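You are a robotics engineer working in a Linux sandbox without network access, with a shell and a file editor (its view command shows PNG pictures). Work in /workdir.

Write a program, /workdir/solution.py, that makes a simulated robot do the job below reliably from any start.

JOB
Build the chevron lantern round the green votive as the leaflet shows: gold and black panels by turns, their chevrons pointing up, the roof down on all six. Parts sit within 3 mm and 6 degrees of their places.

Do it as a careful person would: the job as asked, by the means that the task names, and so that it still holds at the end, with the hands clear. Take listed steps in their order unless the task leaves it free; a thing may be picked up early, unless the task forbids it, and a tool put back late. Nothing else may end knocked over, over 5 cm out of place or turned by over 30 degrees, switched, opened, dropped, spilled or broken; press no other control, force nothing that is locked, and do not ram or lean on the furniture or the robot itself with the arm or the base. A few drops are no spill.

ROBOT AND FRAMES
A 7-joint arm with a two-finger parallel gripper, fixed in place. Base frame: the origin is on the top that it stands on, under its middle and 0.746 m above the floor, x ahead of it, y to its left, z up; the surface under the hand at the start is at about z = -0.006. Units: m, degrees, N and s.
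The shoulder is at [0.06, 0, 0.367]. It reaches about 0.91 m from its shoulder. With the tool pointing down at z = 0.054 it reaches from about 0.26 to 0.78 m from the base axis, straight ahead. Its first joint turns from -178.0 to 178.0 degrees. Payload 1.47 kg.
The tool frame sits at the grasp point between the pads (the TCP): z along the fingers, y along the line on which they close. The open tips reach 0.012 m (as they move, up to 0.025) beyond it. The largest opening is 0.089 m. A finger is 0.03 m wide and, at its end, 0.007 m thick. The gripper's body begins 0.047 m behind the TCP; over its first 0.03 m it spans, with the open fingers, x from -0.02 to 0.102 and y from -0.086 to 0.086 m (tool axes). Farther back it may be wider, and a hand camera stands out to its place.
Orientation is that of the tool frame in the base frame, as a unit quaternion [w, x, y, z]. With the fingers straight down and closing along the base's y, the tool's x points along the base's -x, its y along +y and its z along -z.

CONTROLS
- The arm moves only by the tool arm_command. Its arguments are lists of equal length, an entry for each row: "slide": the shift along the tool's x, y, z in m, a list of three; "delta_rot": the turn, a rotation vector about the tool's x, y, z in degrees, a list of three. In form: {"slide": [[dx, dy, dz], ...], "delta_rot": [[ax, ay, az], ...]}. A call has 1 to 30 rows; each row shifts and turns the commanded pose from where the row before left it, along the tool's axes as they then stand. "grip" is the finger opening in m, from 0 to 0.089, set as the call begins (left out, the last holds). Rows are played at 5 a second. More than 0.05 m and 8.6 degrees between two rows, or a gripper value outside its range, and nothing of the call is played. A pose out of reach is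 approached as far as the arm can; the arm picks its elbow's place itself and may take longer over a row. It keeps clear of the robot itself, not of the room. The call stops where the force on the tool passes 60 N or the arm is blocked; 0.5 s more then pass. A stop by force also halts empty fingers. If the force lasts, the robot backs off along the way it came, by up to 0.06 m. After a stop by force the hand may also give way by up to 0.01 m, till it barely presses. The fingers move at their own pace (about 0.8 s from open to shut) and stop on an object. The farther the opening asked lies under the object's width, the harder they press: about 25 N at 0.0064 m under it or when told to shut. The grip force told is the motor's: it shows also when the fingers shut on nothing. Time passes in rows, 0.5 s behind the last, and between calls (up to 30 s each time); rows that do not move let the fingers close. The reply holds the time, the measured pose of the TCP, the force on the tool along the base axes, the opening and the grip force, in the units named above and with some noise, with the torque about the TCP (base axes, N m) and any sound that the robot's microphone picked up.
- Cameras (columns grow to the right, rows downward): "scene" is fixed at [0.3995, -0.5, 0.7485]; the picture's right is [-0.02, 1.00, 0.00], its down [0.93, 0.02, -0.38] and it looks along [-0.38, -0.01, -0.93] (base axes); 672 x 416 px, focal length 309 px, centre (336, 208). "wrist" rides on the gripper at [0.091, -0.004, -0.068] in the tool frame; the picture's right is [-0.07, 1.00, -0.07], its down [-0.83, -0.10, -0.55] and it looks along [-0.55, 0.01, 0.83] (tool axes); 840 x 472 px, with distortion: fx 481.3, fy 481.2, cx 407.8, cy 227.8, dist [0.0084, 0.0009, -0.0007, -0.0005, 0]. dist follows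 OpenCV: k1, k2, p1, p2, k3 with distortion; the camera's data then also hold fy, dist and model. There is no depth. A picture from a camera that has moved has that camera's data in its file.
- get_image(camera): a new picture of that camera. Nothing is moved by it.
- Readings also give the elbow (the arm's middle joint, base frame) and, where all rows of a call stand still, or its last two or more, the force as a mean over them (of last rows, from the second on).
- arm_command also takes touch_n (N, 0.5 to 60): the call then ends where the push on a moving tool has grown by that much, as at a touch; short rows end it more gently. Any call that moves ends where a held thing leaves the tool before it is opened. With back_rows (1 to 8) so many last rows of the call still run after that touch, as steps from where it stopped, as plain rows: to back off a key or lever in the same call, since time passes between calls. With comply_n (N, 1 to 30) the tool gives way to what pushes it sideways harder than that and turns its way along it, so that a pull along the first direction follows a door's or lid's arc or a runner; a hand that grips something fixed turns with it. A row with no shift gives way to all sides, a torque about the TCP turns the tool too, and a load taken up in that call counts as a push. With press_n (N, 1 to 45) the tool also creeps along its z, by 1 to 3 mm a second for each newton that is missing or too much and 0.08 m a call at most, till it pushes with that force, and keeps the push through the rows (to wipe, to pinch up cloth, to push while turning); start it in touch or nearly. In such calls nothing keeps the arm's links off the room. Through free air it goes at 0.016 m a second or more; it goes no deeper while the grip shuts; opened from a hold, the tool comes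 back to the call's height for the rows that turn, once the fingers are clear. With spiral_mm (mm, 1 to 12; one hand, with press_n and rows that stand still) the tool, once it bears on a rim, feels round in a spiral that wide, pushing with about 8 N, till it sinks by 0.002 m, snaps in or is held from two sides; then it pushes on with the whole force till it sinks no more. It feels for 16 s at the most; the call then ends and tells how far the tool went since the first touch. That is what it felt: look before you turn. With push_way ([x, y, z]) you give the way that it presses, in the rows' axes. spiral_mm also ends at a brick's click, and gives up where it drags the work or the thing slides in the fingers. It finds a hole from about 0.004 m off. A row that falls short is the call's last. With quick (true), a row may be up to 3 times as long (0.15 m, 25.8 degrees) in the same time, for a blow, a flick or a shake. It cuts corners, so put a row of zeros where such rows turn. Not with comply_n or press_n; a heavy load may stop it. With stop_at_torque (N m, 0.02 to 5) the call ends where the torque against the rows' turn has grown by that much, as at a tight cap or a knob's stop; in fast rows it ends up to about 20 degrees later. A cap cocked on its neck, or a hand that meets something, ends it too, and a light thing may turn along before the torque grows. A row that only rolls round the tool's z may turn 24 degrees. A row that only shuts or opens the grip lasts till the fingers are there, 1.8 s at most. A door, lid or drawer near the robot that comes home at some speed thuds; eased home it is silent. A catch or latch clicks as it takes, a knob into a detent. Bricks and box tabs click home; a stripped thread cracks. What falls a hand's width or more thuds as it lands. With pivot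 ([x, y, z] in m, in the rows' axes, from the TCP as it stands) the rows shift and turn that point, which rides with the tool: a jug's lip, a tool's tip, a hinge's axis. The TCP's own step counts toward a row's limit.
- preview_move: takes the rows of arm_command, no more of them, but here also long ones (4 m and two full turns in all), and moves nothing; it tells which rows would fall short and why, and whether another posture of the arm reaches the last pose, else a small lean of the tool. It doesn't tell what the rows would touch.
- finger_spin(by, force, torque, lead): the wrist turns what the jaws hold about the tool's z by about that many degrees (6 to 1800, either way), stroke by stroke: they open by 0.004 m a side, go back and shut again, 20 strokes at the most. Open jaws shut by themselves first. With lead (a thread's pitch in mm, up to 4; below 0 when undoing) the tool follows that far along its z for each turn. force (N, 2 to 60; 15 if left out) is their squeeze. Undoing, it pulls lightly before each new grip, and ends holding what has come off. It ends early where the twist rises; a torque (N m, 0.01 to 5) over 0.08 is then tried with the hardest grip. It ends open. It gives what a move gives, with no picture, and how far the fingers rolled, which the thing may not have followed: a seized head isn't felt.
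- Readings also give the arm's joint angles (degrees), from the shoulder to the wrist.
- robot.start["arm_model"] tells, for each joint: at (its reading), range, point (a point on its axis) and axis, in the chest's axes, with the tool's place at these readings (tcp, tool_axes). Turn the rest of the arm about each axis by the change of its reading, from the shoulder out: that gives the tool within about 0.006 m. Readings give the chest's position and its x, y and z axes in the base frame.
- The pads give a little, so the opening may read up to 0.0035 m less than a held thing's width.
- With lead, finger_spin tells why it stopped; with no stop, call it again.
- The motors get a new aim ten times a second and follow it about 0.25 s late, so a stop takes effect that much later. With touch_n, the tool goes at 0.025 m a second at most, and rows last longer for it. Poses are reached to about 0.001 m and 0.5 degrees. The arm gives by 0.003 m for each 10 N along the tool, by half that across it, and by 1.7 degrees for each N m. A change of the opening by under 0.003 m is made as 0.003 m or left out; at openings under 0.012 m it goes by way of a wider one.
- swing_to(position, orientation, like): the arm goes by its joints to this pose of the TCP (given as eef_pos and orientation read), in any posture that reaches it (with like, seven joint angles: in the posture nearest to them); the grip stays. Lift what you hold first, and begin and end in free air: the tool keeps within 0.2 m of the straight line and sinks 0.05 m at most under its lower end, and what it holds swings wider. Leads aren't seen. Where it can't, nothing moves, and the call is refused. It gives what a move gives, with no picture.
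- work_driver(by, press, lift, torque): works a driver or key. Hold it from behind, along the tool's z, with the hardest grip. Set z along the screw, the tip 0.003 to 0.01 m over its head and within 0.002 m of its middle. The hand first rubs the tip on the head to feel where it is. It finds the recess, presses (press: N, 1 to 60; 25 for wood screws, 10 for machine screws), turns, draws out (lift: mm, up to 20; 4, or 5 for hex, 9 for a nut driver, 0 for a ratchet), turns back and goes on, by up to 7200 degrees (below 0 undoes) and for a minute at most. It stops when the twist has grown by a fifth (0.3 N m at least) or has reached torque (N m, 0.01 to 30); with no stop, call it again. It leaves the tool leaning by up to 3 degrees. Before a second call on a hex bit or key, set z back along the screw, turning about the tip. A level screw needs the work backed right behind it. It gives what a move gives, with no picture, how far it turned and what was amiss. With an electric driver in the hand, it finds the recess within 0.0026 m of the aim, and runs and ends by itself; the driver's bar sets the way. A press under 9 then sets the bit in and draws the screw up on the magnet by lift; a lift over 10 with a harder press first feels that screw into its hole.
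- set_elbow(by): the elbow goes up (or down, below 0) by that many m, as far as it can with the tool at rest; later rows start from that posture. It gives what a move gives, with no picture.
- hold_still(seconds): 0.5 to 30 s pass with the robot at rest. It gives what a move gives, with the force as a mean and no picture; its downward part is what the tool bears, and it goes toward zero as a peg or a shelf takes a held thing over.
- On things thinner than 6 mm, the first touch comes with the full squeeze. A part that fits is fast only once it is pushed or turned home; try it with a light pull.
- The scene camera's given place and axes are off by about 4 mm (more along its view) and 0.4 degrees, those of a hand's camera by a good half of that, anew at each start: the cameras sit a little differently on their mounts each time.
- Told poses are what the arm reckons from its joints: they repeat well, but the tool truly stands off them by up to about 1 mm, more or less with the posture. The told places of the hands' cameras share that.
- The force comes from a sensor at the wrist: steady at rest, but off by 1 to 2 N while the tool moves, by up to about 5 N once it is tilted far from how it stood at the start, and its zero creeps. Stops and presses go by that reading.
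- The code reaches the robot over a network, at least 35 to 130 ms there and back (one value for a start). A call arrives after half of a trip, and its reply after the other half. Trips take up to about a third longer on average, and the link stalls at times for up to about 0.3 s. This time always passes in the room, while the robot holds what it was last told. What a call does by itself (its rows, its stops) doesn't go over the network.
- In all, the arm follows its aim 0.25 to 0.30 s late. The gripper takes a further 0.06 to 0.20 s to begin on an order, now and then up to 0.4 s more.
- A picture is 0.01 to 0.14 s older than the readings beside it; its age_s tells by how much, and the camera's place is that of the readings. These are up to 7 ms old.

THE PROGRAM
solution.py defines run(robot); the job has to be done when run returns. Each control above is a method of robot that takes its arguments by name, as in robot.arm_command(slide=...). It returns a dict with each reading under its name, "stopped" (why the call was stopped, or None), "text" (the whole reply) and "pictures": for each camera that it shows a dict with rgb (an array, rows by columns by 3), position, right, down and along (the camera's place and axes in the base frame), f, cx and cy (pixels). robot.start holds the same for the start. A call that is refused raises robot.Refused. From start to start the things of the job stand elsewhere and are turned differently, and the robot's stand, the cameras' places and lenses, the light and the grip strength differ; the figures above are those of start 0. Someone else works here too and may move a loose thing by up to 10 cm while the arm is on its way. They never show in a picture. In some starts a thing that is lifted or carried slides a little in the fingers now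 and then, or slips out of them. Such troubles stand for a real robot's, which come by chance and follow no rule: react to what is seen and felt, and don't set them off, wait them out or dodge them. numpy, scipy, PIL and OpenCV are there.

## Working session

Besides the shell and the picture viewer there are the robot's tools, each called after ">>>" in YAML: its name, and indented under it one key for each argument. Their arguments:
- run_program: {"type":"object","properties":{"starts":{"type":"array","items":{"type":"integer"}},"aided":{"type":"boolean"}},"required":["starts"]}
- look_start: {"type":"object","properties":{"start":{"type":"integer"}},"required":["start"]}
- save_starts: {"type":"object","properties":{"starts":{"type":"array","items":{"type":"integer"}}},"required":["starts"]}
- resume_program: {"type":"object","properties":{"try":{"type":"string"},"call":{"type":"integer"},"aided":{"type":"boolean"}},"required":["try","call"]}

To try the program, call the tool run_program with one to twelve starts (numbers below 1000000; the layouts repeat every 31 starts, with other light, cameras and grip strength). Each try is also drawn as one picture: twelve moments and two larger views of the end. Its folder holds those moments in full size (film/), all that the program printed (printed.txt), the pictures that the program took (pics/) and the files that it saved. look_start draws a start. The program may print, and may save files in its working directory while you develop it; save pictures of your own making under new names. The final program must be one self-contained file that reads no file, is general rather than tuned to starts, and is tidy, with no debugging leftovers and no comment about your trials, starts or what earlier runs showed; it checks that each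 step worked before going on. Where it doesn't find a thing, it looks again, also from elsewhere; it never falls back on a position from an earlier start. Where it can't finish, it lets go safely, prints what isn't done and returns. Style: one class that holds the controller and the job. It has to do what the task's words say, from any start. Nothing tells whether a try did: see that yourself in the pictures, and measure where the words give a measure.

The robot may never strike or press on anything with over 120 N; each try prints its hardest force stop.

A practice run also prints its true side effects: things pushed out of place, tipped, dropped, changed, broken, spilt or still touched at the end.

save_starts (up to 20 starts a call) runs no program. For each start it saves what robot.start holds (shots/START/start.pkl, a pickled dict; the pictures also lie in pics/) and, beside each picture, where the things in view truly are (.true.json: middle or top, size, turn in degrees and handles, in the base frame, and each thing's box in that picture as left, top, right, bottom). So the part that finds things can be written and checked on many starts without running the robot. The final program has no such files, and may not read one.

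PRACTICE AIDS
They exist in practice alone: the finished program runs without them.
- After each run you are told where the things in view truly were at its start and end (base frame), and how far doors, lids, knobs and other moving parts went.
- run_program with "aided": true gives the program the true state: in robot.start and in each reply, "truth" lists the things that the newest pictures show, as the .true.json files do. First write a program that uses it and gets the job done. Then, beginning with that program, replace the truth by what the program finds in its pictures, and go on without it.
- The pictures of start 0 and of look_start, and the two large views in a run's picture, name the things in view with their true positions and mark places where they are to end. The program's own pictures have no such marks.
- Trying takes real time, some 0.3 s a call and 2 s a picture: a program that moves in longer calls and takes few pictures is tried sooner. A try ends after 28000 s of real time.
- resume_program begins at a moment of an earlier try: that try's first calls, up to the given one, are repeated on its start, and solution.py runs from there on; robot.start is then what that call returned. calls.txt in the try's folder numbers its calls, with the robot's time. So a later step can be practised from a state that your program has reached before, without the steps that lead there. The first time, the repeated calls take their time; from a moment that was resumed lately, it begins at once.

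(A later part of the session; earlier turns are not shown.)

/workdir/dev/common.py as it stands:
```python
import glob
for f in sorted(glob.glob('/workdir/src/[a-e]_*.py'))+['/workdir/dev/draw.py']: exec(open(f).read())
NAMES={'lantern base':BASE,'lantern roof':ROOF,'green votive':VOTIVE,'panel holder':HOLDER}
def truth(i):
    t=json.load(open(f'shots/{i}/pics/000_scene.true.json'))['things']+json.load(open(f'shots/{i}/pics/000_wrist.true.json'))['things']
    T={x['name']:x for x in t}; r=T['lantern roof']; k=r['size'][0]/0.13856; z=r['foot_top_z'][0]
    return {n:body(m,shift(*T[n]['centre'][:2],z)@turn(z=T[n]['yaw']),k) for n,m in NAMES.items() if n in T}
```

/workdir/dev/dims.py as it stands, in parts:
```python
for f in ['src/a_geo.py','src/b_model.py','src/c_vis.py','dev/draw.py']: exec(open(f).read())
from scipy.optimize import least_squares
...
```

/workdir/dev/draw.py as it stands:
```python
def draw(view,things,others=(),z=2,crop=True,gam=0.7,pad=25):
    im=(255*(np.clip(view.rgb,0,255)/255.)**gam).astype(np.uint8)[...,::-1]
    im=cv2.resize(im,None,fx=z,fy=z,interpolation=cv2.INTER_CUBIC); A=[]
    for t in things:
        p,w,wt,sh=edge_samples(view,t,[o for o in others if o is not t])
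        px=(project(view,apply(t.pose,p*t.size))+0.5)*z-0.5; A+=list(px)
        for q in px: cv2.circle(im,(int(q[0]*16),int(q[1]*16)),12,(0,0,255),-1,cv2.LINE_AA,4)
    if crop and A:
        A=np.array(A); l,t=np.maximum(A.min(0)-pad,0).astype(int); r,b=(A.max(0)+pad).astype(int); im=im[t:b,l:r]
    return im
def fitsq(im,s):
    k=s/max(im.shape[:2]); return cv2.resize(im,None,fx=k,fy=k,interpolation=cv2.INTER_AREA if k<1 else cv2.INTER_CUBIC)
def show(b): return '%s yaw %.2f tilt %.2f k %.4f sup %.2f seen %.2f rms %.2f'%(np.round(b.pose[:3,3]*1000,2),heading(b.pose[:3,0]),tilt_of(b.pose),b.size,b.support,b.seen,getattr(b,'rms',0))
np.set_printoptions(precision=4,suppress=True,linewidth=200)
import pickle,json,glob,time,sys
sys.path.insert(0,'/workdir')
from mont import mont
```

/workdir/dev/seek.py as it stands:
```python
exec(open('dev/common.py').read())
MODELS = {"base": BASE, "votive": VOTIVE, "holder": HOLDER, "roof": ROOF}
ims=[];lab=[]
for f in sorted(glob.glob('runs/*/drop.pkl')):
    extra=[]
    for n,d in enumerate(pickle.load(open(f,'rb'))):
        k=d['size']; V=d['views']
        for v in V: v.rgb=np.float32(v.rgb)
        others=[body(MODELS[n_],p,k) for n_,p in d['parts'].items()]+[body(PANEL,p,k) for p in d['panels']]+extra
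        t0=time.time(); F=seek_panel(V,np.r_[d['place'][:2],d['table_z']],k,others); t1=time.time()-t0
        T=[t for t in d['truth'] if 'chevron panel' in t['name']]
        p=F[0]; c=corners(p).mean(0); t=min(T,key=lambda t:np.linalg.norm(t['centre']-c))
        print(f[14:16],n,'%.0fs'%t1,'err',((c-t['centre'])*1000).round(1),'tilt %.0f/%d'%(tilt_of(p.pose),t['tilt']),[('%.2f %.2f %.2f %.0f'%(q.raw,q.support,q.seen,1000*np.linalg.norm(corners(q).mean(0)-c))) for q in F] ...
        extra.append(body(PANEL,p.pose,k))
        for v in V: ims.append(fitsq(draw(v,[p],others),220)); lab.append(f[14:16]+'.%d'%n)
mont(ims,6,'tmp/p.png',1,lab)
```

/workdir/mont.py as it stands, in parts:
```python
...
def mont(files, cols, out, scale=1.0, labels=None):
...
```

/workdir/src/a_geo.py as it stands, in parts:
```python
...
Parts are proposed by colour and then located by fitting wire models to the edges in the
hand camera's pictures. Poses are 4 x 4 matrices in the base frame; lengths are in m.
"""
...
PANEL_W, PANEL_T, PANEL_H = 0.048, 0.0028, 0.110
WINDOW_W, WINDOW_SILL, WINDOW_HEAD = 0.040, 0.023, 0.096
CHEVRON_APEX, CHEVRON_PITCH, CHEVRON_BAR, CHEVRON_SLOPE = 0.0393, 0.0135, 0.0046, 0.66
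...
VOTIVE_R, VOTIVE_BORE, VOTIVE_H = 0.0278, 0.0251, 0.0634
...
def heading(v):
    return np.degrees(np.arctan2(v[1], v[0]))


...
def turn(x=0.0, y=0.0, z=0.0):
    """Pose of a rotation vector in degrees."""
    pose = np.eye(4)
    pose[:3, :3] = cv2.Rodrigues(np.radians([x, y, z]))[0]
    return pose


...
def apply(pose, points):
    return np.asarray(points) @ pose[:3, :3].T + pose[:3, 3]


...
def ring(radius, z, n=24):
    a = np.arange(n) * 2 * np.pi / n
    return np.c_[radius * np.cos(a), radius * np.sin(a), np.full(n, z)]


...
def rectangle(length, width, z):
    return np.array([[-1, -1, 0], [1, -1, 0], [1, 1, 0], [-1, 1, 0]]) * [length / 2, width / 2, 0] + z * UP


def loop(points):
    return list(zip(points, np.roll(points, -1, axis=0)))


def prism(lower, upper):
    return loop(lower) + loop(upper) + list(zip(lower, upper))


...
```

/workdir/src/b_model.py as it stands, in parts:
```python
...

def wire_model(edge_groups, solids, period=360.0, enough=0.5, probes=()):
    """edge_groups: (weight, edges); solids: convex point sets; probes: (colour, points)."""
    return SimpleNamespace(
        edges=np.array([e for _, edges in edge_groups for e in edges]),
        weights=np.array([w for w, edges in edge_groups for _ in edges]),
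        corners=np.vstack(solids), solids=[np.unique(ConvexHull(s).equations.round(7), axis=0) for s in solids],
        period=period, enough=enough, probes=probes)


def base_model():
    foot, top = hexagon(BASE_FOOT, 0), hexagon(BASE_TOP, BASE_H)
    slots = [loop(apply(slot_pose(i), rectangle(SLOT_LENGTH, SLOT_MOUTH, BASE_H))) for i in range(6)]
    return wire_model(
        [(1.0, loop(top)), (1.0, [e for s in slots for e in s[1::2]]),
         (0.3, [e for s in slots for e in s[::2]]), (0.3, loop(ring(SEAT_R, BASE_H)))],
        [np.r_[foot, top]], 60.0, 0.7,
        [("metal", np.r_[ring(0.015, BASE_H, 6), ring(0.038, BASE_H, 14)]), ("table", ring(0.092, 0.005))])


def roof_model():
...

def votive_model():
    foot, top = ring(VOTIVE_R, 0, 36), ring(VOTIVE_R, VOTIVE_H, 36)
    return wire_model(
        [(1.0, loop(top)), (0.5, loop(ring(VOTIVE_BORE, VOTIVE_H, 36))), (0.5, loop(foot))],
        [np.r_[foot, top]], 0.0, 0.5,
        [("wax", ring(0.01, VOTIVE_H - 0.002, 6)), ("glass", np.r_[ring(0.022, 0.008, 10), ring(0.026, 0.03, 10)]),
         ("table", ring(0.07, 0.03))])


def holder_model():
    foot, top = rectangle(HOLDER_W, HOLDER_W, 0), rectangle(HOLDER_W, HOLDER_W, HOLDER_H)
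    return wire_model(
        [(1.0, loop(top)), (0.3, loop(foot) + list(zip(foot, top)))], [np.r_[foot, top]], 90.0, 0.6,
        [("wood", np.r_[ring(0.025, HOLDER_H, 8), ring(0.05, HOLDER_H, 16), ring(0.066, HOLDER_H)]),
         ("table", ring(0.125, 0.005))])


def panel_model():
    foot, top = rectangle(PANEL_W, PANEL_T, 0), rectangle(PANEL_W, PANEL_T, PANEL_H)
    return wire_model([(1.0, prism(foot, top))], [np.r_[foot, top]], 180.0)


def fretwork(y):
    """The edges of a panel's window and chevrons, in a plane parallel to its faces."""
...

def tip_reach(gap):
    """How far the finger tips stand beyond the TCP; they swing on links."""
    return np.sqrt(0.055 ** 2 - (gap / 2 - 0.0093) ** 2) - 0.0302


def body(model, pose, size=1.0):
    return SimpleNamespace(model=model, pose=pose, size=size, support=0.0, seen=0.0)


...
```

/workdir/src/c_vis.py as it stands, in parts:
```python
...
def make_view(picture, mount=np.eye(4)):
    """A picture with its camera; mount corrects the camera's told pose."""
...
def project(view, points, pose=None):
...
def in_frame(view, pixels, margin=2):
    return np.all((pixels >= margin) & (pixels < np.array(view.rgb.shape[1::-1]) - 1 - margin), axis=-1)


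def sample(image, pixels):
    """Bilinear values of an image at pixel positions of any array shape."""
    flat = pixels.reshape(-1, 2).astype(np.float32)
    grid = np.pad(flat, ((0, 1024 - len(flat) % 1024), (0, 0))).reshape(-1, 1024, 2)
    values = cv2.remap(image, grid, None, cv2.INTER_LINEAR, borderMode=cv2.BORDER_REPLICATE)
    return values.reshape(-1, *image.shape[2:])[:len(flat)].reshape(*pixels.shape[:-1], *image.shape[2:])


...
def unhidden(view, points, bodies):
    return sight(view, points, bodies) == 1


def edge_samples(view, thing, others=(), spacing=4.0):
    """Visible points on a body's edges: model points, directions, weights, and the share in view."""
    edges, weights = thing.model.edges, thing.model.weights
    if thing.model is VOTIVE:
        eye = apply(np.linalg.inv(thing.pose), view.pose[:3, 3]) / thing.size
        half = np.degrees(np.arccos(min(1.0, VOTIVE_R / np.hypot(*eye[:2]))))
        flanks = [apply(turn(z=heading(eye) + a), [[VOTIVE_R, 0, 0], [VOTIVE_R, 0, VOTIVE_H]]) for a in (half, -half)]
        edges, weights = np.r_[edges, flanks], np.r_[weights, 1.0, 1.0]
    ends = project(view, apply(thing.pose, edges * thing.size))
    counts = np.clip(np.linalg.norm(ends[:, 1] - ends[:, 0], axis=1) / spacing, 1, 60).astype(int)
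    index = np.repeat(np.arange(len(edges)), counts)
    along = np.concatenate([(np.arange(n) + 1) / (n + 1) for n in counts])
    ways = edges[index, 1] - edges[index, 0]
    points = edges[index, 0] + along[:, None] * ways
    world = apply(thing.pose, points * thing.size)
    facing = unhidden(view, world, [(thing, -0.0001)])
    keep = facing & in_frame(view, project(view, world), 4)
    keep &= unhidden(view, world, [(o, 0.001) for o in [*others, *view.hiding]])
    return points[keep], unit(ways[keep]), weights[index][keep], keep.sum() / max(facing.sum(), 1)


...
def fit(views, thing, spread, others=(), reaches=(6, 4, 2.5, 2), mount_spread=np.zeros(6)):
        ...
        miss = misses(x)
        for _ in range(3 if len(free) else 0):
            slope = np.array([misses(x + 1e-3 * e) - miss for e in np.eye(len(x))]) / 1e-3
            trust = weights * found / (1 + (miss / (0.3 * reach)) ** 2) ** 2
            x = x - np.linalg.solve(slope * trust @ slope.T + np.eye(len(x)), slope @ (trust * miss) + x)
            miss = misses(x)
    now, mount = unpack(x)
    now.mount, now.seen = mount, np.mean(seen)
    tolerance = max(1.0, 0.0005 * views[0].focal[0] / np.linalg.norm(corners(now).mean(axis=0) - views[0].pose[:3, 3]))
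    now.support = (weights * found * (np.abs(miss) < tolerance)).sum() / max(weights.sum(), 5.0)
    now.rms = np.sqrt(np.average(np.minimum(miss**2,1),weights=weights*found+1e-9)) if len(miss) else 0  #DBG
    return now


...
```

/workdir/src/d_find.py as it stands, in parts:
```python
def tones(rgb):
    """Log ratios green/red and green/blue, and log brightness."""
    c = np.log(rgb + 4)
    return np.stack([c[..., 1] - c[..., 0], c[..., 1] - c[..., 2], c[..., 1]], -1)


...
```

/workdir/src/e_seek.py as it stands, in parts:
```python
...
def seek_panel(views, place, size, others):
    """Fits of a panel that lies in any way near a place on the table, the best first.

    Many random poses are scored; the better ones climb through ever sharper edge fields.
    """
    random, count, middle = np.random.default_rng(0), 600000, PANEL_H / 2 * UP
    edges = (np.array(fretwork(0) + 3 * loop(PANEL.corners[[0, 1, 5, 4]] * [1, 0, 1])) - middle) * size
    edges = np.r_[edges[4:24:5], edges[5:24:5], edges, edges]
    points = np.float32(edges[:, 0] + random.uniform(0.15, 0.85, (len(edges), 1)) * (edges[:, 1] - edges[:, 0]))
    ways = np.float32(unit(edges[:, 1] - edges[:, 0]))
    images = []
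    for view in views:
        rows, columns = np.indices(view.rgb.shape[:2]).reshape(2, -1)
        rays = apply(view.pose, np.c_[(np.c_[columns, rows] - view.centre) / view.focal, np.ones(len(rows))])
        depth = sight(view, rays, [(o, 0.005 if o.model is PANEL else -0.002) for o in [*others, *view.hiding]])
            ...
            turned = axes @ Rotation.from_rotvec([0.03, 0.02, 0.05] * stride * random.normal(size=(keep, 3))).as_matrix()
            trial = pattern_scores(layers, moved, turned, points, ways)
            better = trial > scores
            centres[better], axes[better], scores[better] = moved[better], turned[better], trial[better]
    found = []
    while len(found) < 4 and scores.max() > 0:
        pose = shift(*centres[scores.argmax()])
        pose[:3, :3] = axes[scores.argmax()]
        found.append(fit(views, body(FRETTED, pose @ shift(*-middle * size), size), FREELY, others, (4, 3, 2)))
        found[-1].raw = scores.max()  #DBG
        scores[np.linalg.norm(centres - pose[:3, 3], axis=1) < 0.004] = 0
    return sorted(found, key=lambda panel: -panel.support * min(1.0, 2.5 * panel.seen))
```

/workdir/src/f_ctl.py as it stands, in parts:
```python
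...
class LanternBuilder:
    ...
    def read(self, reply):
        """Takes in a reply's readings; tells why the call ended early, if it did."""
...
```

```bash
cd /workdir && cp -r src dev/src_v2 && grep -h -B1 '^pick' runs/01[67]_*/log.txt | grep 'panel holder' | awk '{print $5}' | sort -n | head -8 | tr '\n' ' '; echo; grep -h -B1 '^clasp gap 0.00' runs/01[67]_*/log.txt | grep 'panel holder' | awk '{print $5}' | sort -n | head -8 | tr '\n' ' '; echo;  grep -h 'panel base' runs/01[67]_*/log.txt | awk '{print $5}' | sort -n | head -8 | tr '\n' ' '; echo; grep -h '^yellow' runs/01[6789]_*/log.txt | tr -d '[]' | python3 -c "
import sys
print(sorted(round(sorted(map(float,l.split()[1:]))[3]-sorted(map(float,l.split()[1:]))[2],2) for l in sys.stdin)[:8])"
python3 - <<'E'
s=open('src/b_model.py').read()
a=s.index('def wire_model'); b=s.index('def base_model')
s=s[:a]+'''def wire_model(edge_groups, solids, period=360.0, enough=0.5, probes=(), contour=lambda eye: []):
    """The shape of a thing.

    edge_groups: (weight, edges); solids: convex point sets; period: the turn after which it looks
    the same; enough: the support that confirms it; probes: (colour, points); contour: the edges
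    that depend on the eye's place.
    """
    edges = np.array([edge for _, group in edge_groups for edge in group])
    return SimpleNamespace(
        edges=edges, weights=np.array([weight for weight, group in edge_groups for _ in group]),
        dots=np.vstack([np.linspace(a, b, int(np.linalg.norm(b - a) / 0.005) + 2) for a, b in edges]),
        corners=np.vstack(solids), solids=[np.unique(ConvexHull(s).equations.round(7), axis=0) for s in solids],
        period=period, enough=enough, probes=probes, contour=contour)


'''+s[b:]
s=s.replace('''def votive_model():
    foot,''','''def votive_model():
    def flanks(eye):
        half = np.degrees(np.arccos(min(1.0, VOTIVE_R / np.hypot(*eye[:2]))))
        return [apply(turn(z=heading(eye) + a), [[VOTIVE_R, 0, 0], [VOTIVE_R, 0, VOTIVE_H]]) for a in (half, -half)]

    foot,''').replace('''("table", ring(0.07, 0.03))])''','''("table", ring(0.07, 0.03))], flanks)''')
a=s.index('def panel_model'); b=s.index('def tip_reach')
s=s[:a]+'''def fretwork():
    """The edges of a panel's window and chevrons in its middle plane, and the sides on which they are open."""
    half = WINDOW_W / 2
    lines = [(0, WINDOW_SILL, 0, 1), (0.3 * half, WINDOW_HEAD, 0, -1)]
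    lines += [(0, CHEVRON_APEX + i * CHEVRON_PITCH + side * CHEVRON_BAR / 2, CHEVRON_SLOPE, side)
              for i, side in product(range(5), (-1, 1))]
    lines = [(*line, mirror) for line, mirror in product(lines, (1, -1))]
    return (np.array([[(m * x, 0, z), (m * half, 0, z - slope * half)] for x, z, slope, _, m in lines]),
            np.array([(m * slope * side, 0, side) for _, _, slope, side, m in lines]))


def panel_model(fretted):
    def cut_outs(eye):
        edges, sides = fretwork()
        far = np.sign(((eye - edges[:, 0]) * sides).sum(axis=1) * eye[1])
        return edges - far[:, None, None] * [0, PANEL_T / 2, 0] if fretted else []

    foot, top = rectangle(PANEL_W, PANEL_T, 0), rectangle(PANEL_W, PANEL_T, PANEL_H)
    return wire_model([(1.0, prism(foot, top))], [np.r_[foot, top]], 180.0, 0.4, contour=cut_outs)


def finger_model(gap, margin=0.0):
    tip = rectangle(0.030 + 2 * margin, 0.008 + 2 * margin, tip_reach(gap) + margin) + [0, gap / 2 + 0.004, 0]
    root = rectangle(0.038 + 2 * margin, 0.041 + 2 * margin, -0.047) + [0, gap / 2 + 0.0205, 0]
    fingers = [np.r_[tip, root] * [1, side, 1] for side in (1, -1)]
    return wire_model([(1.0, prism(f[:4], f[4:])) for f in fingers], fingers)


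def hand_model():
    """The gripper's knuckles, its camera and the wrist, as boxes (x from, x to, width, z from, z to)."""
    boxes = [(-0.025, 0.025, 0.172, -0.047, -0.13), (0, 0.102, 0.1, -0.047, -0.12),
             (0, 0.125, 0.1, -0.077, -0.12), (-0.048, 0.048, 0.096, -0.077, -0.28)]
    boxes = [np.vstack([rectangle(b - a, width, z) + [(a + b) / 2, 0, 0] for z in zs]) for a, b, width, *zs in boxes]
    return wire_model([(1.0, prism(box[:4], box[4:])) for box in boxes], boxes)


'''+s[b:]
a=s.index('def body(')
s=s[:a]+'''def body(model, pose, size=1.0, name=None):
    return SimpleNamespace(model=model, pose=pose, size=size, name=name, support=0.0, seen=0.0)


def corners(thing):
    return apply(thing.pose, thing.model.corners * thing.size)


def middle(thing):
    return corners(thing).mean(axis=0)


def clearance(a, b):
    """About the distance between two bodies; below zero where they overlap."""
    def outside(one, other):
        dots = apply(np.linalg.inv(one.pose) @ other.pose, other.model.dots * other.size)
        return min((planes[:, :3] @ dots.T + planes[:, 3:] * one.size).max(axis=0).min() for planes in one.model.solids)

    return min(outside(a, b), outside(b, a))


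BASE, ROOF, VOTIVE, HOLDER = base_model(), roof_model(), votive_model(), holder_model()
PANEL, FRETTED, HAND = panel_model(False), panel_model(True), hand_model()


'''
open('src/b_model.py','w').write(s)

s=open('src/c_vis.py').read()
a=s.index('    edges, weights = thing.model.edges'); b=s.index('    ends = project(view, apply(thing.pose, edges')
s=s[:a]+'''    contour = thing.model.contour(apply(np.linalg.inv(thing.pose), view.pose[:3, 3]) / thing.size)
    edges, weights = np.array([*thing.model.edges, *contour]), np.r_[thing.model.weights, np.ones(len(contour))]
'''+s[b:]
s=s.replace("facing = unhidden(view, world, [(thing, -0.0001)])","facing = unhidden(view, world, [(thing, -0.0001)]) | (index >= len(thing.model.edges))")
s=s.replace("corners(now).mean(axis=0)","middle(now)")
open('src/c_vis.py','w').write(s)

s=open('src/e_seek.py').read()
s=s.replace("random, count, middle =","random, count, centre =").replace("-middle * size","-centre * size")
s=s.replace("(np.array(fretwork(0) + 3 * loop(PANEL.corners[[0, 1, 5, 4]] * [1, 0, 1])) - middle)","(np.r_[fretwork()[0], 3 * loop(PANEL.corners[[0, 1, 5, 4]] * [1, 0, 1])] - centre)")
s+='''def bare_table(views, table_z):
    """A map, by the cm from -1.2 to 1.2 m, of where some view shows the bare table."""
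    places = np.dstack([*np.mgrid[-120:121, -120:121] / 100, np.full((241, 241), table_z)])
    bare = np.zeros((241, 241), bool)
    for view in views:
        image, pixels = tones(cv2.blur(view.rgb, (3, 3)))[..., :2], project(view, places)
        table = np.median(image[image.sum(2) > np.percentile(image.sum(2), 80)], axis=0)
        bare |= in_frame(view, pixels) & np.all(np.abs(sample(image, pixels) - table) < 0.075, axis=2)
    return bare


'''
open('src/e_seek.py','w').write(s)
E
python3 dev/seek.py | cut -c1-110
cat > dev/bare.py <<'E'
exec(open('dev/common.py').read())
ims=[]
for f in sorted(glob.glob('runs/*/drop.pkl')):
    d=pickle.load(open(f,'rb'))[0]; V=d['views']
    for v in V: v.rgb=np.float32(v.rgb)
    c=pickle.load(open(f.replace('drop','rec'),'rb'))[0][2]['pictures']['scene']; c['rgb']=cv2.imdecode(c['rgb'],1)
    a=bare_table(V,d['table_z']); b=bare_table([make_view(c)],d['table_z'])
    im=np.dstack([a*0,a*200,b*200]).astype(np.uint8); im[int(d['place'][0]*100+120),int(d['place'][1]*100+120)]=255
    ims.append(cv2.resize(im[90:230,70:210],None,fx=2.5,fy=2.5,interpolation=0))
mont(ims,3,'tmp/q.png')
E
python3 dev/bare.py
```

```text
0.70 0.70 0.72 0.72 0.73 0.74 0.75 0.76 
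0.54 0.55 0.56 0.59 0.61 0.63 0.63 0.67 
0.61 0.61 0.63 0.72 0.72 0.73 0.73 0.75 
[0.25, 0.31, 0.45, 0.47, 0.51, 0.51, 0.51, 0.54]
22 0 4s err [-0.1 -0.5 -1.9] tilt 35/35 ['1.16 0.79 0.71 0', '1.03 0.68 0.66 14', '1.03 0.56 0.70 4', '1.04 0.
23 0 4s err [-0.7 -1.3 11.7] tilt 4/3 ['1.44 0.63 0.94 0', '1.42 0.58 0.92 13', '1.37 0.54 0.89 18']
23 1 4s err [-1.3 -1.2  1.1] tilt 101/102 ['2.61 0.89 1.00 0']
23 2 4s err [-2.   0.4  8. ] tilt 102/102 ['2.06 0.67 0.92 0', '1.74 0.59 0.92 13', '1.87 0.52 0.93 4', '1.72 
24 0 4s err [-1.3  2.4  0.1] tilt 85/86 ['1.55 0.87 0.75 0']
25 0 4s err [-1.9  0.2 -0.5] tilt 89/90 ['1.09 0.89 0.65 0', '0.99 0.55 0.56 5', '0.91 0.47 0.63 9', '0.80 0.3
26 0 3s err [ 0.1 -0.3 -0.8] tilt 18/18 ['1.33 0.79 0.93 0', '1.23 0.71 0.93 3', '1.28 0.56 0.96 10', '1.30 0.
26 1 4s err [1.5 1.2 1.8] tilt 101/102 ['2.00 0.77 1.00 0']
26 2 4s err [-0.   1.  -0.7] tilt 6/5 ['1.28 0.71 0.91 0', '1.34 0.55 0.91 3', '1.32 0.53 0.94 13', '1.27 0.44
27 0 4s err [1.3 1.7 0.7] tilt 35/35 ['1.32 0.80 0.73 0', '1.04 0.72 0.67 13', '1.04 0.52 0.76 5', '1.05 0.46 
27 1 4s err [1.5 2.  1. ] tilt 1/0 ['1.17 0.66 0.94 0', '1.14 0.51 1.00 3', '1.12 0.44 1.00 12', '1.15 0.42 1.
```

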